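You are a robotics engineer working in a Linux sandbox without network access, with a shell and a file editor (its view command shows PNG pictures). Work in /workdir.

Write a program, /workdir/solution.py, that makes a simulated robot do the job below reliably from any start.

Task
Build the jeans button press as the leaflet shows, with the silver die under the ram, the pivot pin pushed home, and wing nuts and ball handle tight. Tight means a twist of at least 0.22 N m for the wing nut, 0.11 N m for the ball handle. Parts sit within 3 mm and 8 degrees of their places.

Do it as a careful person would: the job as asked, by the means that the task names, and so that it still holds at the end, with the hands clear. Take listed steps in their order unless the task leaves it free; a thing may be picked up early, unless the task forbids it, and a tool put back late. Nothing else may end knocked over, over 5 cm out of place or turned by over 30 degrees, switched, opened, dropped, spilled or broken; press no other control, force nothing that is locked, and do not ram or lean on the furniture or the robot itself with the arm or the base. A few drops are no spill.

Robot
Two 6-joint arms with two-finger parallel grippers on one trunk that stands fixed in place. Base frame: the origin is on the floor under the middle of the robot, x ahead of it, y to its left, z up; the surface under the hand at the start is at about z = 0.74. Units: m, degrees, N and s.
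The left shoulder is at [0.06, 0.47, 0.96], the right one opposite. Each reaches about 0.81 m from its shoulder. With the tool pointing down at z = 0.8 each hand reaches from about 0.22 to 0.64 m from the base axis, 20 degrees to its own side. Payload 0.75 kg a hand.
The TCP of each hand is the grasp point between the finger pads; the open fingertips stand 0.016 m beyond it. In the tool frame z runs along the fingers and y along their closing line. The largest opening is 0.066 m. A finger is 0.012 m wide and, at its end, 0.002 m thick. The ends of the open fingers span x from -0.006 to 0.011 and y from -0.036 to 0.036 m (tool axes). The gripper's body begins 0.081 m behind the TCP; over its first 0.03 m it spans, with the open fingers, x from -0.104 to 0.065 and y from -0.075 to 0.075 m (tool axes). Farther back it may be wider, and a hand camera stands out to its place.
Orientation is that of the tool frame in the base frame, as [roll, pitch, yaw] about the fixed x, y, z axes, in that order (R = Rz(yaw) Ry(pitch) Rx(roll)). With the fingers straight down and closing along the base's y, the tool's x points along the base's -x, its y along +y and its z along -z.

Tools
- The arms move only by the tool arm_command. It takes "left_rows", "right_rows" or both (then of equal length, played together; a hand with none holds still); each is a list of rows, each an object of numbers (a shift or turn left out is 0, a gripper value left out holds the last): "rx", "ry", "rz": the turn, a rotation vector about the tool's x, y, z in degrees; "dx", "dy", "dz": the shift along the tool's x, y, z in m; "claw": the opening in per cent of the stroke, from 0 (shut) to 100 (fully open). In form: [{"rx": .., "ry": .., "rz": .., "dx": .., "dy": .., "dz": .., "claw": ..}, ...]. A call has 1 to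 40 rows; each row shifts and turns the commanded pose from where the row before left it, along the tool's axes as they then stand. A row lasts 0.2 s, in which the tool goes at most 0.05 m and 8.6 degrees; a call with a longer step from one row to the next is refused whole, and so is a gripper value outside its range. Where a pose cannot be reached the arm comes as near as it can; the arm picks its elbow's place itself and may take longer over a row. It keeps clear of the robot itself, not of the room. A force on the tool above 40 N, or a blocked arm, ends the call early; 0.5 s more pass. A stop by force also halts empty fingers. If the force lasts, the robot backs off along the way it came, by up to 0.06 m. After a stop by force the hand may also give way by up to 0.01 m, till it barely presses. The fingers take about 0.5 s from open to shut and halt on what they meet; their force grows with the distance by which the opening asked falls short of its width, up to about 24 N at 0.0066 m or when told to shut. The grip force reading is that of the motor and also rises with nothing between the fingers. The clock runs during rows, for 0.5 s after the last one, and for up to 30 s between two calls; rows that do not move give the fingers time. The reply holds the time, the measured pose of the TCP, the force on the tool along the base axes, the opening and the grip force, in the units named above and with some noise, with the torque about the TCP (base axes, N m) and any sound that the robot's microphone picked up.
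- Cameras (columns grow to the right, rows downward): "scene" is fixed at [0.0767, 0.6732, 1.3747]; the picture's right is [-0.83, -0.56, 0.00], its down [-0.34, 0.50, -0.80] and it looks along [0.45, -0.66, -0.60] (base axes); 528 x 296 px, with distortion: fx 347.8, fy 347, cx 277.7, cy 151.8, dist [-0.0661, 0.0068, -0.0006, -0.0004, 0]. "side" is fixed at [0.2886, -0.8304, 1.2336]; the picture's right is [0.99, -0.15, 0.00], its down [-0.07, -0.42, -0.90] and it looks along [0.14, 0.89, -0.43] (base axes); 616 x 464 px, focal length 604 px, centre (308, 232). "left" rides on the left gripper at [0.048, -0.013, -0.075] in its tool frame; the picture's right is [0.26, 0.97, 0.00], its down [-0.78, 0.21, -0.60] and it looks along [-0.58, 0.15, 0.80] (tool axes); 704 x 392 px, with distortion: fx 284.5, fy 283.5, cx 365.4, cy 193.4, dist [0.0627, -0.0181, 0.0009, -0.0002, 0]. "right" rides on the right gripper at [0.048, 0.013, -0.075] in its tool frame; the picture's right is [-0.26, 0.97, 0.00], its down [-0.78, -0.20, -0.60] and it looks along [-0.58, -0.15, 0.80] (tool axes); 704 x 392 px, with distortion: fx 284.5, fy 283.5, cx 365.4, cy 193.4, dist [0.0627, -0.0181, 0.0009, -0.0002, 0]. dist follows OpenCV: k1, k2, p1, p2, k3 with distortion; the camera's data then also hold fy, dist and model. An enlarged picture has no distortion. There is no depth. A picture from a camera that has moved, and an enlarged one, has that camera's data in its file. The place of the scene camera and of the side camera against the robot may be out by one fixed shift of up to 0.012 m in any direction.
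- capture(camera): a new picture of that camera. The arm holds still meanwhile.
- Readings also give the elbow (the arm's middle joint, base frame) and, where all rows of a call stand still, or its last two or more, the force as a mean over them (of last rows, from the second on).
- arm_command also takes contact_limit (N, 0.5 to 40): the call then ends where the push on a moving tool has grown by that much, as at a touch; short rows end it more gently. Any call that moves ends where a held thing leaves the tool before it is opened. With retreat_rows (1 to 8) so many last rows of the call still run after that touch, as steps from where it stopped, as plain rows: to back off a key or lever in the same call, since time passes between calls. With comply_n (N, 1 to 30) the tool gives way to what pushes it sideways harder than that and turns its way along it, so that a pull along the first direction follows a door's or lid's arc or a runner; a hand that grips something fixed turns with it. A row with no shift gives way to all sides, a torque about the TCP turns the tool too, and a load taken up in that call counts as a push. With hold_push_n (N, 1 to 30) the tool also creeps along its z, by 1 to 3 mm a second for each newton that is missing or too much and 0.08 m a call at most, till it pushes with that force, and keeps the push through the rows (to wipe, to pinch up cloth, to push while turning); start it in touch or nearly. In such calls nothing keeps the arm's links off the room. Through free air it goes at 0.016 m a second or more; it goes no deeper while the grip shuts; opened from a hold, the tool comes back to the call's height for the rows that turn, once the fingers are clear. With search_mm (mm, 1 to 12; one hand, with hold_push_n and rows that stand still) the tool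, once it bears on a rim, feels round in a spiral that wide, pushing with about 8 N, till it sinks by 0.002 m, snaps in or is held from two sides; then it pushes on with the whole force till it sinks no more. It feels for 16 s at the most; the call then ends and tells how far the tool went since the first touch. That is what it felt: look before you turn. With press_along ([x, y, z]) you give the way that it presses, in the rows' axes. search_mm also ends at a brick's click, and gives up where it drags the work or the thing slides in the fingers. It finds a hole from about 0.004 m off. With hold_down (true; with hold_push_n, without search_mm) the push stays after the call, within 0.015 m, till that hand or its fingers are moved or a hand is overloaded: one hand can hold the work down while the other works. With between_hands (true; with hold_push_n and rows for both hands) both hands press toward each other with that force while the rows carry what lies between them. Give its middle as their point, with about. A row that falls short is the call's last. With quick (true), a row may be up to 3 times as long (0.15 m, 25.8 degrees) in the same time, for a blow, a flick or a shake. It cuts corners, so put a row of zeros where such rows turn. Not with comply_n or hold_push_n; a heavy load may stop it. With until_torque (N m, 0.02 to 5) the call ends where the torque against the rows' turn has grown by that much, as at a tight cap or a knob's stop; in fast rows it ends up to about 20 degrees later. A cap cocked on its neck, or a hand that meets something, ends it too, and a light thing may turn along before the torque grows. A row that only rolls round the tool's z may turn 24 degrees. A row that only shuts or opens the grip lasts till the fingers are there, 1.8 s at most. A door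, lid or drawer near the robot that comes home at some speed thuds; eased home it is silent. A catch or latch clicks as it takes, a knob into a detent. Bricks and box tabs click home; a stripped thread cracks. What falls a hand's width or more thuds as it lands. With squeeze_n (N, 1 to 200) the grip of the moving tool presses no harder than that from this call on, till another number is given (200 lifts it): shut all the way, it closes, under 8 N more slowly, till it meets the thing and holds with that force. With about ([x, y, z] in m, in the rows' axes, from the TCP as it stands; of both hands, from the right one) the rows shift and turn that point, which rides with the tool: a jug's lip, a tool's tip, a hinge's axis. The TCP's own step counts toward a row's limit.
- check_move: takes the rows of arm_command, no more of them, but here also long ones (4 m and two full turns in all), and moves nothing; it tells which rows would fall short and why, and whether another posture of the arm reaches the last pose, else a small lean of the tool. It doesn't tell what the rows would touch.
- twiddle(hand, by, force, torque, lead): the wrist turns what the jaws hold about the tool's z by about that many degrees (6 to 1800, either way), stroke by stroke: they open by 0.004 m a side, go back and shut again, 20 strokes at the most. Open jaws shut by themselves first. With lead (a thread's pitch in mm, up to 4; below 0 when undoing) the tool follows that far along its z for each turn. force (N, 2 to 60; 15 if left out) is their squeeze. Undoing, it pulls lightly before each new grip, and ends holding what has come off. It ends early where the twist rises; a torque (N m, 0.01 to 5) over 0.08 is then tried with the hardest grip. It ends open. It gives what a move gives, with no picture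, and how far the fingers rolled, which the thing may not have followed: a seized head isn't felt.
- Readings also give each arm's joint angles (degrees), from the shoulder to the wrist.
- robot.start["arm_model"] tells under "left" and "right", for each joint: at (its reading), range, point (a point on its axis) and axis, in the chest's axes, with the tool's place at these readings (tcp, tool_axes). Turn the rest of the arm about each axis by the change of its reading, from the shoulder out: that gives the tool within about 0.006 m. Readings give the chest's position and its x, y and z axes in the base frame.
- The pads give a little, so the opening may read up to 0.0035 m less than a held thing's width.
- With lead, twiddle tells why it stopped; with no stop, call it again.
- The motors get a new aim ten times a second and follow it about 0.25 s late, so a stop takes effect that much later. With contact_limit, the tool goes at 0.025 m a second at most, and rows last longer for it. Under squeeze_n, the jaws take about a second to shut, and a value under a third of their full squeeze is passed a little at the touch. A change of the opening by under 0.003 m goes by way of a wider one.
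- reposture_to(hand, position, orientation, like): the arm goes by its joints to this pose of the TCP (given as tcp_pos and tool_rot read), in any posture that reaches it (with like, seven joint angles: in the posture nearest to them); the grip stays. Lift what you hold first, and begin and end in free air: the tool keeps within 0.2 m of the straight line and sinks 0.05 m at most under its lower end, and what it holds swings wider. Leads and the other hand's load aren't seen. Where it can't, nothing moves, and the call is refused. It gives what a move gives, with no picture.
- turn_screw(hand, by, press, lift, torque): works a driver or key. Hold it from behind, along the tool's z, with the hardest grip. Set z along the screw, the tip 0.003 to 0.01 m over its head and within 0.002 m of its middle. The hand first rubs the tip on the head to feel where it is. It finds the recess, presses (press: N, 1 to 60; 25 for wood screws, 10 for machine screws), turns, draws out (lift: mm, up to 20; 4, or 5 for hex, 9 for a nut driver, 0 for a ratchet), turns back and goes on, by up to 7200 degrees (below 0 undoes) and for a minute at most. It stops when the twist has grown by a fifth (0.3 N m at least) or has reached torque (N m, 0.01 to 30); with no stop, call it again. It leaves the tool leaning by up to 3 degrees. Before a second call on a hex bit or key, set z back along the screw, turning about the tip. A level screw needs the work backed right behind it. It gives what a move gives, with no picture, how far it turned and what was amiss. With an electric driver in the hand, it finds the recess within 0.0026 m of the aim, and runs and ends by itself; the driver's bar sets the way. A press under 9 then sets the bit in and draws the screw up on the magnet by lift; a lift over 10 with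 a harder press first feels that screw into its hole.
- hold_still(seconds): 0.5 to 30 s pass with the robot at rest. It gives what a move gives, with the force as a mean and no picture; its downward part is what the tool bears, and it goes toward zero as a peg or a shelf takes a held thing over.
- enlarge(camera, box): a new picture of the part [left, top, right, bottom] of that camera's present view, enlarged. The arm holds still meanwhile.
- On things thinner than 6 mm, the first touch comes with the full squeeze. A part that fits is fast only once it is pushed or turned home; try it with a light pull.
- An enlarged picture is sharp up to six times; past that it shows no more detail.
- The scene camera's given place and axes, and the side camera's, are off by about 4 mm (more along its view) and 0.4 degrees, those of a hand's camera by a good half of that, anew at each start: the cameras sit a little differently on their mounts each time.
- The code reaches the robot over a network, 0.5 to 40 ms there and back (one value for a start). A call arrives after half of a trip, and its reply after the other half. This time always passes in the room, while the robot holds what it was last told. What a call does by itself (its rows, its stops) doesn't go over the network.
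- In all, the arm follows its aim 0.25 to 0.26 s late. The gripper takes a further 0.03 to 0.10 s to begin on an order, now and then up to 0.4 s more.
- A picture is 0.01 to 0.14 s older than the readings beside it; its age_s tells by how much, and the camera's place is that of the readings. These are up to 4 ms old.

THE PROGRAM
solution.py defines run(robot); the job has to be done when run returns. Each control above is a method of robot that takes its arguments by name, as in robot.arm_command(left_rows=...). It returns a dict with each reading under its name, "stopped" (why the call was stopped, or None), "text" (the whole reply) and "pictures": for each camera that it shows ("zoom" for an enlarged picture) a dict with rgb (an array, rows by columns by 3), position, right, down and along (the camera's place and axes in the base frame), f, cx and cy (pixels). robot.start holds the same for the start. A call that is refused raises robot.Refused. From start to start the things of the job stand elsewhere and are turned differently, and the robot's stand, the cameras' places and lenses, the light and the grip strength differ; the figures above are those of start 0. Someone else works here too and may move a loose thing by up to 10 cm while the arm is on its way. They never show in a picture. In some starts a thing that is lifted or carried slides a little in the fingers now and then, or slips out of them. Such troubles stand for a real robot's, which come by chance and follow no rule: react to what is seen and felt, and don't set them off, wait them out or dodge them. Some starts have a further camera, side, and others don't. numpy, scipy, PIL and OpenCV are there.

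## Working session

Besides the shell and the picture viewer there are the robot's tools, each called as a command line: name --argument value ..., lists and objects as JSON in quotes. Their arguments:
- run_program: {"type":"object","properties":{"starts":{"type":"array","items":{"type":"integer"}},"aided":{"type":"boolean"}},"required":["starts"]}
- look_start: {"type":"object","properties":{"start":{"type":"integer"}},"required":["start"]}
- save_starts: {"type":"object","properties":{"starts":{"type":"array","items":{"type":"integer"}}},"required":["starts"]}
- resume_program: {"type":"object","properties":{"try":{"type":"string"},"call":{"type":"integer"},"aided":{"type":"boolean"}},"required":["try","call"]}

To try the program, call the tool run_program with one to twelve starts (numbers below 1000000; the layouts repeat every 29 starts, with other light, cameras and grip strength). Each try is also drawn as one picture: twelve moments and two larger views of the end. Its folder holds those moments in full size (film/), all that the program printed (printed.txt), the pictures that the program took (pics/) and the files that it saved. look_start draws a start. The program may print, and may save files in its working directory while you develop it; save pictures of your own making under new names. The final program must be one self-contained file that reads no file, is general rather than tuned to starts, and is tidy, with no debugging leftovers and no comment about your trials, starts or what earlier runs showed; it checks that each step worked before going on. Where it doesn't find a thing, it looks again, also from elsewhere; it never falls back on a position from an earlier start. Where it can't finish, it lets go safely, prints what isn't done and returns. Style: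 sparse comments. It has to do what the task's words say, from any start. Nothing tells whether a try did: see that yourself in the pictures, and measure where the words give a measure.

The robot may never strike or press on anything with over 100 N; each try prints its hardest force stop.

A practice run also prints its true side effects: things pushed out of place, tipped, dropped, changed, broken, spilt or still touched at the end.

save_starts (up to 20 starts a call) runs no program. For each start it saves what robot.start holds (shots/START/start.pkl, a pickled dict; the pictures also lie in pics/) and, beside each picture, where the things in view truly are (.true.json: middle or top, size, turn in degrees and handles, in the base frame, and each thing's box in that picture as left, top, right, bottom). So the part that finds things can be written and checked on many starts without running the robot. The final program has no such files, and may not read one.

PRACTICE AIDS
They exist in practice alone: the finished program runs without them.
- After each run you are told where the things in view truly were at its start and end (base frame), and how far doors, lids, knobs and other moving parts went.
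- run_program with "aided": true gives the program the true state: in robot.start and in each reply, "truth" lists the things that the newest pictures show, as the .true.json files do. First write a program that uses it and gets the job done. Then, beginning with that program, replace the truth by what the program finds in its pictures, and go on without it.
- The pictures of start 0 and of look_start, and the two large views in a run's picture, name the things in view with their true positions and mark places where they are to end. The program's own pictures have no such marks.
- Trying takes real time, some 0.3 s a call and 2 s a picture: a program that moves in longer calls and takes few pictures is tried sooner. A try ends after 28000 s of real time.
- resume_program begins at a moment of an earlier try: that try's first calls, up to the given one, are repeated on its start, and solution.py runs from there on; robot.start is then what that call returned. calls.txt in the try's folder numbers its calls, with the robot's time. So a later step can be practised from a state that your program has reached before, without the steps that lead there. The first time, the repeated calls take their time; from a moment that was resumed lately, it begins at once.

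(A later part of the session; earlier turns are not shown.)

```bash
cd /workdir && cat src/job.py | sed -n 1,420p
```

```text
PARK = (0.24, 0.52, 1.05)
# Where each hand looks to take in its side of the board: ahead of the base and outward from it, and the picture's spin.
SURVEY = ((-0.18, 0.34, 0), (-0.05, 0.38, 0), (0.1, 0.33, 0), (0.1, 0.07, 0), (-0.16, 0.04, 0), (-0.08, 0.12, 100), (-0.02, 0.2, -110))
HALVES = ((0.03, 0, 0.53, 0.5), (0.47, 0, 0.97, 0.5))
TIGHT = {'wing nut': 0.22, 'ball': 0.11}
LOOSE = ('lever', 'pin', 'ball')
PITCH, JOINT_DRAG = 0.001, 0.08


class Seat:
    """Where a part belongs on its target (mm), how deep it goes past the rim, and how far off it still finds its way in."""

    def __init__(self, kind, target, place, depth, capture, short=0.0, lead=(0, 0, 0), R=None):
        self.kind, self.target, self.local = kind, target, at(np.eye(4), *place, R)
        self.depth, self.capture, self.short, self.lead = depth / 1000, capture / 1000, short / 1000, np.divide(lead, 1000)
        self.twist = {'frame': 0.4, 'lever': 1.0, 'pin': 2.0}.get(kind, 6) * DEG
        self.slant = {'frame': 1.0, 'ram': 1.2, 'lever': 1.5}.get(kind, 2.5) * DEG

    @property
    def P(self):
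        return self.target.T @ self.local

    @property
    def way(self):
        return -self.P[:3, 2]

    def judge(self, stance, space):
        """What it costs that the camera cannot see the seat from this stance, or that a threaded part cannot be turned far."""
        rim = apply(stance.P, self.lead + UP * (self.depth - self.short + 0.001))
        cost = 1.5 * (self.target is space.scene.base and self.kind != 'frame' and space.scene.hidden(rim, space.arm.eye(stance.lifted)[:3, 3]))
        if self.kind == 'frame':
            screens = [(fingers(round(stance.hold.width * 1000)), stance.lifted, 0), (SHAPES['frame'], stance.lifted @ stance.hold.G, 0)]
            cost += 0.15 * max(60 - len(edge_points(space.arm.outlook(stance.lifted), self.target.shape, self.target.T, screens, 500)[0]), 0)
        if self.kind in TIGHT:
            short = 12 - len(arc(space, stance.T, stance.q, stance.P, stance.opening, 12))
            cost += 0.3 * short + 0.5 * max(short - 6, 0)
        return cost

    def station(self, P):
        spins, out = 1 if SPINS.get(self.kind) == 1 else 24, P[:3, 2]
        return Station(shifted(P, out * self.short), out * (self.depth - self.short + 0.012), spins, 0.003, seat=self.judge)


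class Mover:
    """Moves the two arms about the scene, one at a time."""

    def __init__(self, robot):
        self.robot, self.scene = robot, Scene()
        self.arms = [Arm(robot, side) for side in ('left', 'right')]
        base, frame, lever = self.scene.base, self.scene.frame, self.scene.lever
        seats = ([Seat('frame', base, (5, 13, 20), 19, 1.3)]
                 + [Seat('washer', base, (x, 13, 29.9), 9.1, 1.6, 5.5) for x in (-80, 90)]
                 + [Seat('wing nut', base, (x, 13, 31.9), 7.1, 1.4, 5.5) for x in (-80, 90)]
                 + [Seat('silver die', frame, (-30, 0, 0.5), 9.4, 1.2), Seat('brass die', base, (-45, -35, 10.6), 9.4, 1.2),
                    Seat('black die', base, (15, -35, 10.6), 9.4, 1.2), Seat('spring', frame, (-30.2, 0, 109), 6, 1.8),
                    Seat('ram', frame, (-30.2, 0, 62), 73, 1.8), Seat('lever', frame, (-40.2, 0, 148.2), 21.8, 0.9, lead=(68, 0, 0)),
                    Seat('pin', frame, (28, 17.6, 158.2), 31, 1.4, 6, R=rot([math.pi / 2, 0, 0])),
                    Seat('ball', lever, (-72, 0, 7.7), 8.3, 1.4, 6.7)])
        for part, seat in zip(self.scene.parts, seats):
            part.seat = seat

    def space(self, arm, *but):
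        return Space(self.scene, arm, self.scene.points(*but))

    def go(self, arm, q, **options):
        part, G = arm.held or (None, None)
        space = self.space(arm, part)
        if not arm.in_step:
            arm.resync()
        if arm.heavy:
            goals = [q] + [arm.turned_to(q[:3] + np.radians([0, k, -2 * k]), arm.fk(q)[:3, :3], q) for k in (1, 2, 3)]
            paths = (space.carry(arm.q, goal, arm.hold, G, toil) for toil in (0.97, 1.1) for goal in goals if goal is not None)
            path, options = next(filter(None, paths), None), {'rest': True}
        else:
            path = q is not None and space.route(arm.q, q, arm.width, part and (part.shape, G))
        if not path:
            stash(noway=(arm.side, arm.q, q, arm.width, part and (part.kind, G)), errors=arm.errors, parts=[(p.kind, p.T) for p in self.scene.things(part)])
            raise Setback('no free way')
        note('go', arm.side, len(path), np.degrees(q))
        arm.parked = False
        arm.drive(path, pace=0.025 if part else 0.04, corners=len(path) < 12, **options)
        if np.abs(arm.q - path[-1]).max() > 8 * DEG:
            raise Setback('the arm did not get there')

    def parking(self, arm):
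        return arm.ik(pose(tool_axes(0.3 * arm.sign, 0), np.multiply(PARK, (1, arm.sign, 1))))

    def use(self, arm):
        """Parks every other arm."""
        for other in self.arms:
            if other is not arm and not other.parked:
                self.go(other, self.parking(other))
                other.parked = True

    def widest(self, arm, poses, least, *but):
        """The widest useful opening that is free at these poses."""
        space = self.space(arm, *but)
        need = min([0.004] + [space.gap(T, least) - 0.0003 for T in poses])
        for opening in np.minimum(least + np.array([0.014, 0.009, 0.004]), STROKE):
            if min(space.gap(T, opening) for T in poses) > need:
                return opening
        return least

    def reach(self, arm, T, entry):
        """Brings the fingers along their own line to T."""
        for back, pace in ((entry - 0.014, 0.012), (0.014, 0.008), (0.002, 0.005)):
            arm.slide(shifted(T, -T[:3, 2] * back), pace=pace)
            if back > 0.01 and not arm.settle(shifted(T, -T[:3, 2] * back), 0.0035 if back > 0.015 else 0.002):
                break
        else:
            arm.settle(T)
        if np.linalg.norm(arm.miss(T, TIP)[0]) > 0.0035:
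            raise Setback('something is in the way')

    def withdraw(self, arm, distance=0.04):
        """Draws the fingers back along their own line, or else upward."""
        T = arm.tool
        for way, share in itertools.product((-T[:3, 2], unit(UP - T[:3, 2]), UP), (1, 0.6)):
            path = arm.line(shifted(T, way * distance * share))
            if path:
                return arm.drive(path, pace=0.012)
        arm.drive([arm.q - (0, distance / 0.5, 0, 0, 0, 0)], pace=0.012)


class Lookout(Mover):
    """Finds things and measures where they are."""

    def survey(self):
        """Calibrates both arms over the board, and finds the base and all the parts."""
        scene, shift = self.scene, self.wander()
        for arm in self.arms:
            arm.resync()
            arm.drive([self.parking(arm)], opening=STROKE)
            arm.parked = True
        pictures = [*self.robot.start['pictures'].values(), self.robot.capture(camera='scene')['pictures']['scene']]
        scene.base.T = spot_base([View(picture) for picture in pictures])
        scene.board.T = scene.holders.T = pose(None, scene.base.T[:3, 3])
        views, bases = [], []
        for arm in self.arms:
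            own = self.scan(arm, shift)
            arm.calibrate(own)
            bases.append(find_base([arm.locate(view) for view in own if view.dist.any()]))
            views += own
        arm.shift(*np.round((bases[0] - bases[1])[:2, 3] / GRID) * GRID)
        views = [view.arm.locate(view) for view in views]
        scene.base.T = bases[0]
        scene.board.T = scene.holders.T = find_board([view for view in views if view.dist.any()], bases[0][:3, 3])
        self.seek(scene.parts, views)
        for one, other in (scene.parts[1:3], scene.parts[3:5]):
            if one.T is None or other.T is not None and (one.centre - other.centre) @ scene.base.T[:3, 0] > 0:
                one.T, other.T = other.T, one.T

    def wander(self):
        """A new shift for the places from which the board is scanned."""
        self.scans = getattr(self, 'scans', -1) + 1
        return min(self.scans, 1) * 0.05 * rot_z(2.4 * self.scans)[:, 1]

    def scan(self, arm, shift):
        """Pictures of this arm's side of the board."""
        self.use(arm)
        views, space = [], self.space(arm)
        for x, y, spin in SURVEY:
            point = self.scene.board.T[:3, 3] + shift + (x, y * arm.sign, 0)
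            for slant, yaw, distance in itertools.product((12, 20, 28, 36, 44), (0, 15, 30), (0.31, 0.35, 0.39)):
                T = arm.facing(point, distance, -yaw * DEG * arm.sign, slant * DEG, spin * DEG * arm.sign)
                q = arm.ik(T, reach=0.58)
                if q is not None and T[2, 3] > 0.97 and T[0, 3] > 0.18 and min(space.gap(T, STROKE), space.forearm(q)) > 0.012:
                    self.go(arm, q, rest=True, opening=STROKE)
                    whole = arm.look()
                    views += [whole] + [arm.enlarged(np.multiply(box, (whole.w, whole.h) * 2)) for box in HALVES]
                    break
        return views

    def viewers(self, point, count):
        """Brings one arm after another to see the point, each time from a new side."""
        options, rays = [], []
        for arm, slant, yaw, distance, spin in itertools.product(self.arms, (15, 30, 42, 55), range(0, 360, 30), (0.25, 0.32), (0, 90, -90)):
            T = arm.facing(point, distance, yaw * DEG, slant * DEG, spin * DEG)
            if T[2, 3] > 0.9 and T[0, 3] > 0.2 and T[1, 3] * arm.sign > -0.25:
                options.append((float(strain(arm, T)) + abs(slant - 35) / 40 + 5 * distance, arm, T, unit(arm.eye(T)[:3, 3] - point)))
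        spaces = {arm: self.space(arm) for arm in self.arms}
        for _ in range(count):
            options.sort(key=lambda option: option[0] + 0.3 * option[1].parked + sum(12 * max(option[3] @ ray - 0.7, 0) for ray in rays))
            for cost, arm, T, ray in options:
                q = arm.solve(T)[0]
                if cost < 6 and min(spaces[arm].gap(T, STROKE), spaces[arm].forearm(q)) > 0.015 and not self.scene.hidden(point + ray * 0.035, point + ray * 0.25):
                    rays.append(ray)
                    self.use(arm)
                    self.go(arm, q, rest=True, opening=STROKE)
                    yield arm
                    break

    def seek(self, wanted, views=()):
        """Finds parts that are missing or in doubt: in the pictures at hand, by a closer look, then all over the board."""
        scene, views, seen, spots = self.scene, list(views), [], []
        for turn in range(5):
            doubtful = [part for part in scene.parts if part.doubtful and all(math.dist(part.centre[:2], other[:2]) > 0.04 for other in seen)]
            places, fresh = [part.centre for part in doubtful] + spots, len(views)
            if doubtful and not turn:
                self.use(None)
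            for part in doubtful:
                part.T, part.doubtful = None, False
            missing = [part for part in scene.parts if part.T is None]
            if not any(part in wanted or part in doubtful for part in missing):
                break
            for place in places:
                if all(math.dist(place[:2], other[:2]) > 0.04 for other in seen):
                    seen.append(np.r_[place[:2], scene.support(place) + 0.01])
                    for arm in self.viewers(seen[-1], 2):
                        views += filter(None, (arm.look(), arm.zoom(seen[-1:], 0.1)))
            if len(views) == fresh and (turn or not views):
                shift = self.wander()
                views += [view for arm in self.arms for view in self.scan(arm, shift)]
            for part in missing:
                if part.kind in TINTS:
                    part.T = find_tinted(scene, views, part)
            spots = Search(scene, [view for view in views if not view.dist.any()]).find([part for part in missing if part.kind not in TINTS])
            note('seek', turn, len(views), 'missing', [p.kind for p in scene.parts if p.T is None], 'doubtful', [p.kind for p in scene.parts if p.doubtful], len(spots))
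        for part in scene.parts:
            part.doubtful = False

    def seek_press(self):
        base = self.scene.base
        T = find_base([arm.look() for arm in self.viewers(base.centre + UP * 0.01, 3)])
        self.scene.move(base, T if T[:3, 0] @ base.T[:3, 0] > 0 else T @ pose(rot_z(math.pi)))
        base.doubtful = False

    def blockers(self, part, eye, T):
        found, ray = [], apply(T, part.shape.middle) - eye
        for other in self.scene.things(part):
            share = np.clip((other.centre - eye) @ ray / (ray @ ray), 0, 1)
            if np.linalg.norm(other.centre - eye - share * ray) < other.shape.radius + part.shape.radius:
                found.append((other.shape, other.T, -0.0002))
        return found

    def refit(self, arm, part, prior, reach, starts=(), enough=0.6):
        """Fits a part in a new close picture, from its last pose and if need be from others; returns as fit_shape does."""
        view = arm.zoom(apply(part.T, part.shape.corners), 0.012)
        if view is None:
            return part.T, 0.0, 0
        blockers = self.blockers(part, view.T[:3, 3], part.T)
        fits = [fit_shape([view], part.shape, part.T, prior, reach, blockers)]
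        if fits[0][1] < enough:
            fits += [fit_shape([view], part.shape, T, prior, reach, blockers) for T in starts]
        T, share, count = max(fits, key=lambda fit: fit[1] * fit[2] / (fit[2] + 15))
        note('  fit', part.kind, (apply(T, part.shape.middle) - part.centre) * 1e3, np.degrees(rotvec(T[:3, :3] @ part.T[:3, :3].T)), share, count, len(fits))
        stash(kind=part.kind, T0=part.T, T=T, views=[(view.T, view.n)])
        return T, share, count

    def verify(self, arm, part):
        """Measures a loose part from near by, and tells whether it is still there."""
        starts = [shifted(part.T, rot_z(k * math.pi / 3)[:, 0] * 0.007) for k in range(6)]
        T, share, count = self.refit(arm, part, play(part.kind, part.T, 3), 0.005, starts, 0.52)
        part.doubtful = share < 0.47
        if not part.doubtful:
            part.T = T
        return not part.doubtful

    def gauge(self, arm):
        """Measures how the part sits in the fingers."""
        part, G = arm.held
        centre = apply(inv(G) @ arm.hold.G, arm.hold.centre)
        view = arm.zoom(apply(arm.tool @ G, part.shape.corners), 0.008)
        if view is None or arm.width < arm.hold.width - 0.006:
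            raise Setback('the %s has slipped' % part.kind)
        due, axes = view.tool @ G, view.tool[:3, :3]
        blockers, prior = self.blockers(part, view.T[:3, 3], due), leeway((1, 0.3, 0.7), (1, 1.5, 1), axes)
        if len(edge_points(view, part.shape, due, blockers, 260)[0]) < 0.7 * len(edge_points(view, part.shape, due, (), 260)[0]):
            note('  gauge: hidden')
            return

        def tried(pivot, x, z, spin=0):
            start = shifted(turned(due @ pose(rot_z(spin * DEG)), apply(due, centre), axes[:, 1] * pivot * DEG), axes @ (x, 0, z) / 1000)
            T, share, _ = fit_shape([view], part.shape, start, prior, 0.003, blockers, pivot=centre)
            return share - 0.008 * abs(pivot) ** 0.8 - 0.012 * math.hypot(x, z) ** 0.6, share, T

        pivots, spins = (0,) if part.kind == 'lever' else (0, -8, 8), range(0, 60, 6) if part.kind == 'pin' else (0,)
        fits = [tried(pivot, 0, 0, spin) for pivot in pivots for spin in spins]
        if max(fit[1] for fit in fits) < 0.6:
            down = unit(-axes[2, ::2])
            fits += [tried(pivot, *down * far) for pivot in (0, -9, 9, -18, 18) for far in range(0, 33 if part.shape.radius > 0.04 else 13, 4)]
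        if max(fit[1] for fit in fits) < 0.6:
            fits += [tried(*start) for start in itertools.product(range(-36, 37, 9), (-5, 0, 5), (-5, 0, 5, 10))]
        _, share, T = max(fits, key=lambda fit: fit[0])
        note('  gauge', part.kind, (apply(T, centre) - apply(due, centre)) @ axes * 1e3, np.degrees(rotvec(T[:3, :3] @ due[:3, :3].T)) @ axes, share, len(fits))
        stash(kind=part.kind, T0=due, T=T, views=[(view.T, view.n)])
        if share < 0.35:
            raise Setback('the %s cannot be made out in the fingers' % part.kind)
        part.T, arm.held = T, (part, inv(view.tool) @ T)

    def aim(self, arm, target, point):
        """Measures where the press, and the target on it, lie as this arm sees them near that point; tells whether it saw the target well."""
        scene, base = self.scene, self.scene.base
        views = [view for view in (arm.look(), arm.zoom([point], 0.03)) if view]
        scene.move(base, matched(pose(None, (*base.T[:2, 3], BOARD_Z)), base.T))
        if scene.frame.built:
            scene.move(scene.frame, scene.frame.seat.P)
        built = [base] + [part for part in scene.parts if part.built]
        fixed = [part for part in built if part.kind not in LOOSE and part.kind != 'wing nut']
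        shape, pivot = joined([(part.shape, inv(base.T) @ part.T) for part in fixed]), apply(inv(base.T), point)
        blockers = [(arm.held[0].shape, views[0].tool @ arm.held[1], 0.0005)] if arm.held else []
        blockers += [(part.shape, part.T, 0.001) for part in built if part not in fixed]

        def tried(x, y, yaw):
            T = turned(at(base.T, x, y, 0), point, UP * yaw * DEG)
            T = fit_shape(views[:1], shape, T, leeway((4, 4, 1.2), (0.3, 0.3, 2)), 0.007, blockers, 500, pivot)[0]
            return fit_shape(views, shape, T, leeway((1, 1, 0.7), (0.2, 0.2, 1)), 0.0015, blockers, 500, pivot)

        fits = [tried(0, 0, 0)]
        if fits[0][1] < 0.6 and fits[0][2] >= 60:
            fits += [tried(*start) for start in ((9, 0, 0), (-9, 0, 0), (0, 9, 0), (0, -9, 0), (0, 0, 4), (0, 0, -4))]
        T, share, count = max(fits, key=lambda fit: fit[1] * fit[2] / (fit[2] + 30))
        note('  aim', (apply(T, pivot) - point) * 1e3, np.degrees(rotvec(T[:3, :3] @ base.T[:3, :3].T)), share, count, len(fits))
        if count >= 60 and share > 0.4:
            scene.move(base, T)
        elif count >= 200:
            base.doubtful = True
            raise Setback('the press is not where it was')
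        blockers = blockers[:bool(arm.held)] + [(part.shape, part.T, -0.0002 if part in fixed else 0.001) for part in built if part is not target]
        pivot = apply(inv(target.T), apply(base.T, pivot))
        if target is scene.lever:
            T, share, count = self.fit_lever(views, blockers, pivot)
        else:
            T, share, count = fit_shape(views, target.shape, target.T, leeway(0.4, (0.15, 0.15, 0.4)), 0.001, blockers, 500, pivot)
        note('  aim', target.kind, (apply(T, pivot) - apply(target.T, pivot)) * 1e3, np.degrees(rotvec(T[:3, :3] @ target.T[:3, :3].T)), share, count)
        stash(kind=target.kind, T0=target.T, T=T, views=[(v.T, v.n) for v in views])
        if share > 0.4:
            scene.move(target, T)
        return share > 0.5

    def fit_lever(self, views, blockers, pivot):
        """The lever's pose in the fork, where it has some play."""
        seat, fits = self.scene.lever.seat, []
        prior, hole = leeway((2.5, 4, 1.2), (1, 1, 1.5), seat.P[:3, :3]), apply(seat.P, seat.lead + UP * 0.01)
        for yaw, along in itertools.product((0, -1.5, 1.5, -3, 3), (0, -3, 3) if self.scene.pin.built else (0, -3, 3, -6, 6)):
            start = turned(at(seat.P, along, 0, 0), hole, UP * yaw * DEG)
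            fits.append(fit_shape(views, SHAPES['lever'], start, prior, 0.003, blockers, 400, pivot, seat.P))
        return max(fits, key=lambda fit: fit[1])

    def confirm(self, arm, part):
        """Makes sure by sight that the part sits where it was put on its seat."""
        seat, local = part.seat, inv(part.seat.P) @ part.T
        starts = [(0, 0, 0, rot_z(spin * DEG)) for spin in range(20, 180, 20) if part.kind == 'wing nut'] + [(0, 0, 5)]
        for k, arm in enumerate(itertools.chain([arm, arm], self.viewers(part.centre, 2))):
            if k:
                self.aim(arm, seat.target, part.centre)
            part.T = seat.P @ local
            T, share, count = self.refit(arm, part, leeway(1.5, (1, 1, 4)), 0.003, [at(part.T, *start) for start in starts], 0.5)
            if count >= 45 and share > 0.45:
                off, part.T = np.linalg.norm(apply(T, part.shape.middle) - part.centre), T
                if off < 0.0035:
                    return
                if k > 1:
                    raise Setback('the %s is not quite in its place' % part.kind)
        part.doubtful = True
        raise Setback('the %s is not in its place' % part.kind)


class Handler(Lookout):
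    """Picks parts up, and puts them down or in."""

    def pick(self, part, stance):
        hold, arm = stance.hold, stance.hold.arm
        part.failed.append(hold)
        self.use(arm)
        self.go(arm, stance.q_entry)
        arm.jaws(self.widest(arm, [between(stance.T, stance.entry, k / 2) for k in range(3)], stance.opening, part))
        before = part.T
        if not self.verify(arm, part):
            part.failed.pop()
            self.scene.doubt(part)
            raise Setback('the %s is not where it was' % part.kind)
        if part.kind not in SPINS:
            part.T = matched(part.T, before)
        P, part.doubtful = part.T @ inv(before) @ stance.P, True
        T = P @ inv(hold.G)
        self.reach(arm, T, hold.entry)
        if hold.grip[3] < 1:
            arm.slide(shifted(T, -UP * 0.003), pace=0.003, free=False)
        arm.resync()
        arm.jaws(0, 10 if part.kind == 'washer' else 200)
        note('  width', arm.width * 1e3, 'of', hold.width * 1e3, 'off', apply(inv(T), arm.tool[:3, 3]) * 1e3)
        if not hold.width - 0.005 < arm.width < hold.width + 0.003:
            raise Setback('missed the ' + part.kind)
        lying = part.T if part.kind == 'lever' else matched(part.T, P)
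        slip = apply(inv(arm.tool) @ lying, hold.centre) - apply(hold.G, hold.centre)
        arm.held, arm.hold, arm.stance = (part, shifted(hold.G, slip * (1, 0, 1))), hold, stance
        self.lift(arm, stance.rise)
        self.gauge(arm)

    def lift(self, arm, rise):
        if arm.heavy:
            path = [arm.turned_to(arm.q[:3] - (0, 0, share * rise[2] / Chain.FORE), arm.tool[:3, :3], arm.q) for share in (0.2, 0.4, 0.6, 0.8, 1)]
            arm.drive([q for q in path if q is not None] or [arm.q], free=False)
        else:
            arm.slide(shifted(arm.tool, rise), pace=0.008)

    def hover(self, arm, T, way):
        """Brings the tool to a little before T, so that it comes on from there."""
        gap = (T[:3, 3] - arm.tool[:3, 3]) @ way
        if arm.heavy:
            return self.lift(arm, UP * (0.013 - gap)) if gap < 0.008 else None
        if gap < 0.011:
            arm.slide(shifted(arm.tool, way * (gap - 0.016)), pace=0.006)
        arm.slide(shifted(T, -way * (0.009 if abs(way[2]) > 0.5 else 0.006)), pace=0.004)

    def probe(self, arm, seat, P):
        """Feeds the held part toward P, its pose at the rim; returns whether it went in, and where it met the rim."""
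        way, G = seat.way, arm.held[1]
        T, point = P @ inv(G), apply(G, seat.lead)
        self.hover(arm, T, way)
        side = np.linalg.svd([way])[2][1:]
        stalls, fixes, met, trace = 0, 0, None, []
        for _ in range(60):
            shift, turn = arm.miss(T, point)
            swing = arm.levers(point)[:3, 1]
            swung = unit(swing) @ way > 0.8
            line = unit(swing) if swung else way
```

```bash
cd /workdir && cat src/job.py | sed -n 420,780p
```

```text
            line = unit(swing) if swung else way
            gap = shift @ way
            aside = shift - line * gap / (line @ way)
            trace.append('%.1f/%.1f' % (np.linalg.norm(aside) * 1e3, gap * 1e3))
            if stalls < 3 and (gap > -0.001 or met is None):
                met = way * gap - shift
            if gap < -0.0025 or stalls > (5 if seat.kind in TIGHT and gap < -0.0004 else 8):
                break
            askew = abs(turn[2]) > seat.twist or np.linalg.norm(turn[:2]) > seat.slant
            care = weights(0.3, 0.5 * seat.slant / DEG, line, 2.5, 0.6 * seat.twist / DEG)
            if gap > 0.0015 and fixes < 14 and (askew or np.linalg.norm(aside) > 0.0006 + 0.1 * max(gap - 0.004, 0)):
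                arm.nudge(aside + line * min(gap - 0.004, 0), turn, point, care)
                fixes += 1
                trace[-1] += 'T'
                continue
            push = np.eye(6)[1] * 0.0018 / np.linalg.norm(swing)
            if stalls > 2:
                sway = 0.002 * np.array([math.cos(2.4 * stalls), math.sin(2.4 * stalls)]) @ side + shift - way * gap
                J = arm.levers(point)[:3] * (1, not swung, not swung, 1, 1, 0)
                arm.step(J.T @ np.linalg.solve(J @ J.T + 1e-3 * np.eye(3), sway + way * 0.0018 * (not swung)) + push * swung, False)
                trace[-1] += 'W'
            elif swung:
                arm.step(push, gap > 0.003, 0.7)
            else:
                care = weights(0.4, 0.6 * seat.slant / DEG, way, 0.7, 0.6 * seat.twist / DEG)
                arm.nudge(aside * (gap > 0) + way * 0.0025, turn * (gap > 0), point, care, gap > 0.003)
            gain = gap - arm.miss(T, point)[0] @ way
            stalls = stalls + 1 if stalls > 2 or (gap < 0.0025 and gain < 0.0004) else 0
        note('  probe', ' '.join(trace), 'met', met * 1e3, 'turn', np.degrees(turn))
        low, high = {'wing nut': (-0.0048, 0.0018), 'ball': (-0.009, 0.0018)}.get(seat.kind, (-1, -0.0025))
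        return low < gap < high, met

    def lower(self, arm, P):
        """Lowers the frame toward P, its pose at the tips of the studs; returns as probe does.

        The shoulder cannot lift it out there. So the wrist is set first, for the place to which one joint alone then swings it.
        """
        G = arm.held[1]
        T, point, holes = P @ inv(G), G[:3, 3], apply(G, [(-0.085, 0, 0), (0.085, 0, 0)])
        fall = 1 if arm.fitted(T, point, [0, 1, 2, 3, 4, 5])[1] > arm.q[1] + 0.8 * DEG else 2
        q = arm.fitted(T, point, sorted({0, fall, 2, 3, 4, 5}))
        if angle_between(arm.fk(q), T) > 3.5 * DEG:
            raise Setback('the frame cannot be held level over the studs')
        q[fall] = arm.q[1] if fall == 1 else q[2] - 2 * DEG
        arm.drive([q], pace=0.006, free=False, rest=True)
        stalls, fixes, begun, met, trace = 0, 0, False, np.zeros(3), []
        for _ in range(60):
            q = arm.fitted(T, point, [fall, 3, 4, 5])
            trim = (q - arm.q) * (0, 0, 0, 1, 1, 1)
            aside = (apply(arm.fk(q - trim), holes) - apply(arm.fk(q), holes)) * (1, 1, 0)
            gaps = (apply(arm.tool, holes) - apply(T, holes))[:, 2]
            trace.append('%.1f/%.1f' % (np.linalg.norm(aside, axis=1).max() * 1e3, gaps.mean() * 1e3))
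            if gaps.min() > -0.001 and stalls < 3:
                met = aside.mean(0)
            if gaps.max() < -0.003 or stalls > (9 if gaps.min() > 0.003 else 6 if fall == 1 else 3):
                break
            if gaps.min() > 0.0015 and fixes < (14 if begun else 8) and np.linalg.norm(aside, axis=1).max() > (0.0009 if begun else 0.0005):
                arm.ease(0.55 * trim, fall)
                fixes += 1
                trace[-1] += 'T'
                continue
            push = np.clip(0.35 * gaps.min(), 0.0018, 0.007) / -arm.levers(point)[2, fall]
            arm.step(np.eye(6)[fall] * push, gaps.min() > 0.003 and stalls < 4, 0.75 if fall == 1 else 0.5)
            gain = gaps.mean() - (apply(arm.tool, point) - apply(T, point))[2]
            stalls, begun = stalls + 1 if gain < 0.0006 else 0, True
        note('  lower', fall, ' '.join(trace), 'met', met * 1e3, 'gaps', gaps * 1e3, 'turn', np.degrees(arm.miss(T, point)[1]))
        return gaps.max() < -0.003, met

    def peek(self, arm, ball):
        """Holds the ball aside, so that the camera sees the end of the lever."""
        seat, G, frame, space = ball.seat, arm.held[1], self.scene.frame, self.space(arm, ball)
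        marks = apply(seat.P, [(x, y, 0) for x in (-0.01, 0.01) for y in (-0.006, 0.006)] + [UP * seat.depth])
        over = shifted(matched(seat.P, arm.tool @ G), UP * (seat.depth + 0.016)) @ inv(G)
        for far, yaw in itertools.product((0.012, 0.022, 0.032, 0.045, 0.06), range(0, 360, 30)):
            T = shifted(over, rot_z(yaw * DEG)[:, 0] * far)
            view, screens = arm.outlook(T), ((ball.shape, T @ G), (fingers(32), T), (frame.shape, frame.T))
            if view.inside(view.project(marks), 25).all() and not any(
                    shape.hides(apply(inv(U), marks), apply(inv(U), view.T[:3, 3]), 0.003).any() for shape, U in screens):
                path = space.gap(T, arm.width, (ball.shape, G)) > 0.006 and arm.line(T)
                if path:
                    note('  peek', far * 1e3, yaw)
                    return arm.drive(path, pace=0.008, rest=True)

    def feed(self, arm, part):
        """Feeds the held part into its seat, trying nearby places till it goes in."""
        seat = part.seat
        side = np.linalg.svd([seat.way])[2][1:]
        spots = np.stack(np.meshgrid(*[np.arange(-12, 13) * 0.0003] * 2), -1).reshape(-1, 2)
        chance = (1 + np.sum(spots ** 2, 1) / 0.001 ** 2) ** -2.5

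        def caught(place):
            return np.exp(-(np.linalg.norm(spots - place, axis=-1) / seat.capture) ** 4)

        for _ in range(7):
            self.gauge(arm)
            if part.kind == 'ball':
                self.peek(arm, part)
            self.aim(arm, seat.target, apply(seat.P, seat.lead) - seat.way * seat.depth)
            way, G = seat.way, arm.held[1]
            P = seat.P if SPINS.get(part.kind) == 1 else matched(seat.P, arm.tool @ G)
            T = shifted(P, -way * seat.short) @ inv(G)
            if arm.ik(T, arm.q) is None or self.space(arm, part).gap(T, arm.width) < -0.002:
                raise Setback('the %s has shifted too far in the fingers' % part.kind)
            offset = spots[np.argmax(caught(spots[:, None]) @ chance)] @ side
            rim = shifted(P, offset - way * seat.depth)
            inside, met = self.lower(arm, rim) if arm.heavy else self.probe(arm, seat, rim)
            if inside and (self.start_thread if part.kind in TIGHT else self.push_in)(arm, part, shifted(P, (offset + met) / 2)):
                return
            chance *= 1 - 0.8 * caught(side @ (offset + met))
            self.hover(arm, shifted(P, -way * (seat.depth + 0.006)) @ inv(G), way)
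        raise Setback('the %s does not go in' % part.kind)

    def push_in(self, arm, part, P):
        """Takes a part that is past the rim on toward P; returns whether it is in far enough to be let go."""
        seat = part.seat
        P, lead = shifted(P, -seat.way * seat.short), seat.lead if part.kind in ('frame', 'lever') else arm.hold.centre
        if part.kind == 'pin':
            arm.slide(P @ inv(arm.held[1]), pace=0.004, free=False)
        patience, allowed = {'pin': (2, 0.015), 'frame': (5, 0.0045)}.get(part.kind, (8, 0.003))
        inside = self.press(arm, P, seat.way, lead, 0 if seat.short else 0.0015, patience) < allowed
        if inside and part.kind == 'lever':
            # On top of a cheek the lever swivels in the fingers unfelt.
            self.gauge(arm)
            return (apply(part.T, lead) - apply(P, lead))[2] < 0.011
        return inside

    def start_thread(self, arm, part, P):
        """Turns the held part on its stud as far as the arm can, with a light push; returns whether the thread has caught."""
        now = arm.tool @ arm.held[1]
        S = matched(shifted(P, UP * (now[2, 3] - P[2, 3] - 0.0015)), now)
        path = arc(self.space(arm, part), S @ inv(arm.held[1]), arm.q, S, arm.stance.opening, 24)
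        note('  start thread', len(path) * 6)
        if path:
            arm.drive(path, pace=0.014, free=False)
        part.turns = len(path) * ARC / (2 * math.pi)
        return self.threaded(arm, part)

    def threaded(self, arm, part):
        """Pulls lightly: a part on its thread stays where it is, or brings along what it is screwed to."""
        seat, G, ball = part.seat, arm.held[1], part.kind == 'ball'
        start, stud, lever, frame = arm.tool, seat.P[:3, 3], self.scene.lever, self.scene.frame
        if ball:
            start = shifted(start, UP * max(stud[2] + seat.short - (start @ G)[2, 3], 0))
            arm.slide(start, pace=0.004, free=False)
            target, hinge, turns = lever, lever.seat.lead + UP * 0.01, (0.3, 2, 2)
        else:
            target, hinge, turns = frame, apply(inv(frame.T), stud) * (-1.4, 0, 0), (0.4, 1, 0.3)

        def found(view, starts, shift):
            blockers = [(part.shape, view.tool @ G, 0.001)] + [(frame.shape, frame.T, 0)] * ball
            fits = [fit_shape([view], target.shape, T, leeway(shift, turns, T[:3, :3]), 0.0015, blockers, 400, hinge) for T in starts]
            return max(fits, key=lambda fit: fit[1])

        first, centre = arm.look(), apply(target.T, hinge)
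        before = found(first, [turned(target.T, centre, UP * yaw * DEG) for yaw in ((0, -1, 1, -2, 2, -3, 3) if ball else (0,))], 0.7)[0]
        start, tip, way, pull = arm.tool, apply(before @ inv(target.T), stud), UP, UP * 0.008
        if ball:
            way, side = unit(np.cross(tip - first.T[:3, 3], before[:3, 0])), lever.seat.P[:3, 1]
            off = (tip - lever.seat.P[:3, 3]) @ side
            pull = max((UP * rise + side * np.clip(aside, -0.004 - off, 0.004 - off) for rise in (0.006, 0.009) for aside in (-0.005, 0.005)),
                       key=lambda pull: abs(pull @ way))
        arm.slide(shifted(start, pull), pace=0.004, free=False)
        if ball:
            arm.settle(shifted(start, pull), 0.0015, G[:3, 3], 3)
        moved = (arm.tool @ G - start @ G)[:3, 3]
        caught = not ball and moved[2] < 0.0018
        note('  pull', pull * 1e3, 'moved', moved * 1e3, 'seen', moved @ way * 1e3)
        if not caught and abs(moved @ way) > 0.0015:
            swing = np.cross(tip - centre, moved) / np.sum((tip - centre) ** 2)
            after, share, count = found(arm.look(), [turned(before, centre, swing * k) for k in (0, 0.5, 1)], 0.4)
            followed = (apply(after @ inv(before), tip) - tip) @ way / (moved @ way)
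            caught = share > 0.35 and followed > 0.5
            note('  followed', followed, share, count)
        tell(part.kind)
        if caught:
            arm.slide(start, pace=0.004, free=False)
        return caught

    def press(self, arm, P, way, lead, beyond, patience=2):
        """Moves the held part on toward P till it is there or stuck; returns how far it is short."""
        T, point, stalls, trace = P @ inv(arm.held[1]), apply(arm.held[1], lead), 0, []
        side = np.linalg.svd([way])[2][1:]
        for _ in range(50):
            shift, turn = arm.miss(T, point)
            gap = shift @ way
            trace.append('%.1f/%.1f' % (np.linalg.norm(shift - way * gap) * 1e3, gap * 1e3))
            if gap < 0.0005 - beyond or stalls > (1 if gap < 0.0015 else 2 if gap < 0.0025 else patience):
                break
            sway = 0.003 * (stalls > 2) * np.array([math.cos(2.4 * stalls), math.sin(2.4 * stalls)]) @ side
            arm.nudge(0.5 * (shift - way * gap) + sway + way * np.clip(0.6 * gap, 0.0018, 0.005 if stalls < 2 else 0.003), 0.5 * turn,
                      point, weights(0.5, 1, way, 0.7, 0.6 if arm.heavy else 2), False, 0.75)
            stalls = stalls + 1 if gap - arm.miss(T, point)[0] @ way < 0.0004 else 0
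        note('  press', ' '.join(trace), 'turn', np.degrees(turn))
        return gap

    def release(self, arm):
        part, G = arm.held
        T = arm.tool
        opening = self.widest(arm, [T, shifted(T, -T[:3, 2] * 0.02)], arm.stance.opening, part)
        part.T, part.doubtful, arm.held = T @ G, True, None
        arm.resync()
        arm.jaws(opening)
        note('  let go', (arm.tool[:3, 3] - T[:3, 3]) * 1e3, opening * 1e3)
        self.withdraw(arm, arm.hold.entry)

    def put_down(self, part, stance):
        arm = stance.hold.arm
        arm.stance = stance
        self.go(arm, stance.q_over)
        with contextlib.suppress(Setback):
            self.gauge(arm)
        G = arm.held[1]
        P = stance.P if part.kind in SPINS else matched(stance.P, arm.tool @ G)
        T = P @ inv(G)
        if arm.line(T) is None or self.space(arm, part).gap(T, arm.width) < -0.002:
            T = shifted(stance.T, UP * (apply(stance.P, part.shape.corners)[:, 2].min() - apply(stance.T @ G, part.shape.corners)[:, 2].min()))
        self.hover(arm, T, -UP)
        self.press(arm, T @ G, -UP, stance.hold.centre, 0.003)
        self.release(arm)
        part.T = P if P[2, 2] < 0.7 else pose(rot_z(heading(P)), (*P[:2, 3], BOARD_Z))
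        if not self.verify(arm, part):
            raise Setback('the %s has not stayed as it was put down' % part.kind)

    def fetch(self, part):
        """Brings the part to just before its seat; returns the arm."""
        for _ in range(5):
            pick, put, last = plan_transfer(self.scene, self.arms, part, part.seat.station(part.seat.P))
            self.pick(part, pick)
            if last:
                put.hold.arm.stance = put
                self.go(put.hold.arm, put.q_over)
                return put.hold.arm
            self.put_down(part, put)
            part.failed.pop()
        raise Setback('no way to bring the %s to its place' % part.kind)

    def insert(self, part):
        arm = self.fetch(part)
        self.feed(arm, part)
        self.leave_seated(arm, part)

    def leave_seated(self, arm, part):
        """Lets go of a part on its seat, and makes sure that it is there."""
        if arm.held:
            self.release(arm)
        seat = part.seat
        part.T, part.doubtful = seat.P if SPINS.get(part.kind) == 1 else matched(seat.P, part.T), False
        if part.kind in TIGHT or part.kind == 'pin':
            part.T = shifted(part.T, -seat.way * seat.short)
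        if part.kind != 'pin':
            self.confirm(arm, part)
        part.built = True
        tell(part.kind)

    def stage(self):
        """Moves parts out from where the press will stand in the way of the hands."""
        goals = {self.scene.base: self.scene.base.T}
        for part in self.scene.parts:
            P = goals[part.seat.target] @ part.seat.local
            if len(goals) > 1 and part.T is not None:
                coming = np.vstack([apply(T, other.shape.skin) for other, T in goals.items()][1:])
                move = plan_transfer(self.scene, self.arms, part, part.seat.station(P), coming)
                if move:
                    note('=== staging', part.kind)
                    self.pick(part, move[0])
                    self.put_down(part, move[1])
                    part.failed.pop()
            goals[part] = P

    def let_go(self):
        """After a setback: puts down what is held and gets the fingers clear."""
        for arm in self.arms:
            if arm.parked:
                continue
            arm.resync()
            part = arm.held and arm.held[0]
            if part:
                with contextlib.suppress(Halted):
                    arm.jaws(0)
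                part.T, part.doubtful = arm.tool @ arm.held[1], True
                if arm.width > 0.001:
                    self.set_aside(arm, part)
                    continue
                arm.held = None
            if self.space(arm).gap(arm.tool, arm.width) < 0.015:
                arm.jaws(self.widest(arm, [arm.tool], arm.width + 0.008 * (arm.width > 0.001)))
                self.withdraw(arm)
            if part and np.linalg.norm(part.T[:3, 3] - part.seat.P[:3, 3]) < part.seat.depth + 0.025:
                with contextlib.suppress(Setback):
                    self.leave_seated(arm, part)

    def set_aside(self, arm, part):
        stance = arm.stance
        way, off = unit(stance.rise), stance.P[:3, 3] + stance.rise - part.T[:3, 3]
        if off @ way > 0 and np.linalg.norm(np.cross(off, way)) < 0.03:
            if part.kind in TIGHT and np.linalg.norm(part.T[:3, 3] - part.seat.P[:3, 3]) < 0.01 and self.threaded(arm, part):
                return self.leave_seated(arm, part)
            self.lift(arm, way * (off @ way))
        self.put_down(part, plan_put(self.scene, part, arm))


class Builder(Handler):
    """Builds the press."""

    def axis(self, part):
        return pose(part.seat.P[:3, :3], part.T[:3, 3])

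    def watch(self, arm, part, reach=0.005):
        """Measures a part on its stud."""
        seat, nut = part.seat, part.kind == 'wing nut'
        starts = [at(part.T, 0, 0, 0, rot_z(spin * DEG)) for spin in range(15, 180, 15) if nut]
        starts += [matched(at(seat.P, 0, y, z), part.T) for y in ((0,) if nut else (0, -5, 5)) for z in (0, 3, 6)]
        T, share, count = self.refit(arm, part, leeway((2, 2, 1), (0.4, 0.4, 12)), reach, starts, 0.62 if nut else 0.5)
        if share > 0.38:
            part.T = matched(pose(seat.P[:3, :3], T[:3, 3]), T)
            note('  watch: off', (T[:3, 3] - seat.P[:3, 3]) * 1e3)
        elif count >= 45:
            part.built = False
            self.confirm(arm, part)
            part.built = True
            raise Setback('the %s was not to be seen from the hand that turns it' % part.kind)

    def come_to(self, arm, part, q, opening):
        """Brings an arm near a part on its stud, and measures that part from there."""
        self.use(arm)
        self.go(arm, q)
        arm.jaws(opening)
        self.aim(arm, part.seat.target, part.centre)
        self.watch(arm, part, 0.005 if part.kind == 'wing nut' else 0.008)

    def enter(self, ball, orbit, spin):
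        """Brings the open fingers round the ball."""
        arm, T = orbit.arm, orbit.pose(self.axis(ball), spin)
        self.come_to(arm, ball, arm.solve(shifted(T, -T[:3, 2] * 0.035), orbit.joints(self.axis(ball), spin))[0], orbit.hold.width + SLACK)
        self.reach(arm, orbit.pose(self.axis(ball), spin), 0.035)

    def grip(self, orbit):
        orbit.arm.jaws(0)
        if abs(orbit.arm.width - orbit.hold.width) > 0.004:
            raise Setback('missed the ball')

    def tighten(self, turner, S, spin, goal):
        """Turns on in small steps till the twist is reached or the stroke ends; returns the spin and the greatest steady twist."""
        arm, twists, least = turner.arm, [0.0, 0.0], turner.arm.width - 0.0035
        while spin > turner.low and min(twists[-2:]) < goal and len(twists) < (34 if max(twists[-3:]) > 0.12 else 16) and arm.width > least:
            before, spin = turner.joints(S, spin), spin - (1 if twists[-1] >= goal else 4) * DEG
            q = turner.joints(S, spin)
            low, high = arm.band(q)
            arm.order(q + np.where(np.abs(q - before) < 0.1 * DEG, (low + high) / 2, np.where(q > before, high, low)))
            twists.append(turner.twist)
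        note('  twists', ' '.join('%.2f' % t for t in twists[2:]), 'width', arm.width * 1e3, 'miss', (arm.fk(turner.joints(S, spin)) - arm.tool)[:3, 3] * 1e3)
        arm.resync()
        return spin, max(map(min, zip(twists, twists[1:])))

    def screw_nut(self, nut):
        for _ in range(5):
            if not nut.snug:
                self.run_nut_down(nut)
            twist = self.tighten_nut(nut)
            nut.snug = twist > 0.2
            if twist > 1.45 * TIGHT[nut.kind]:
```

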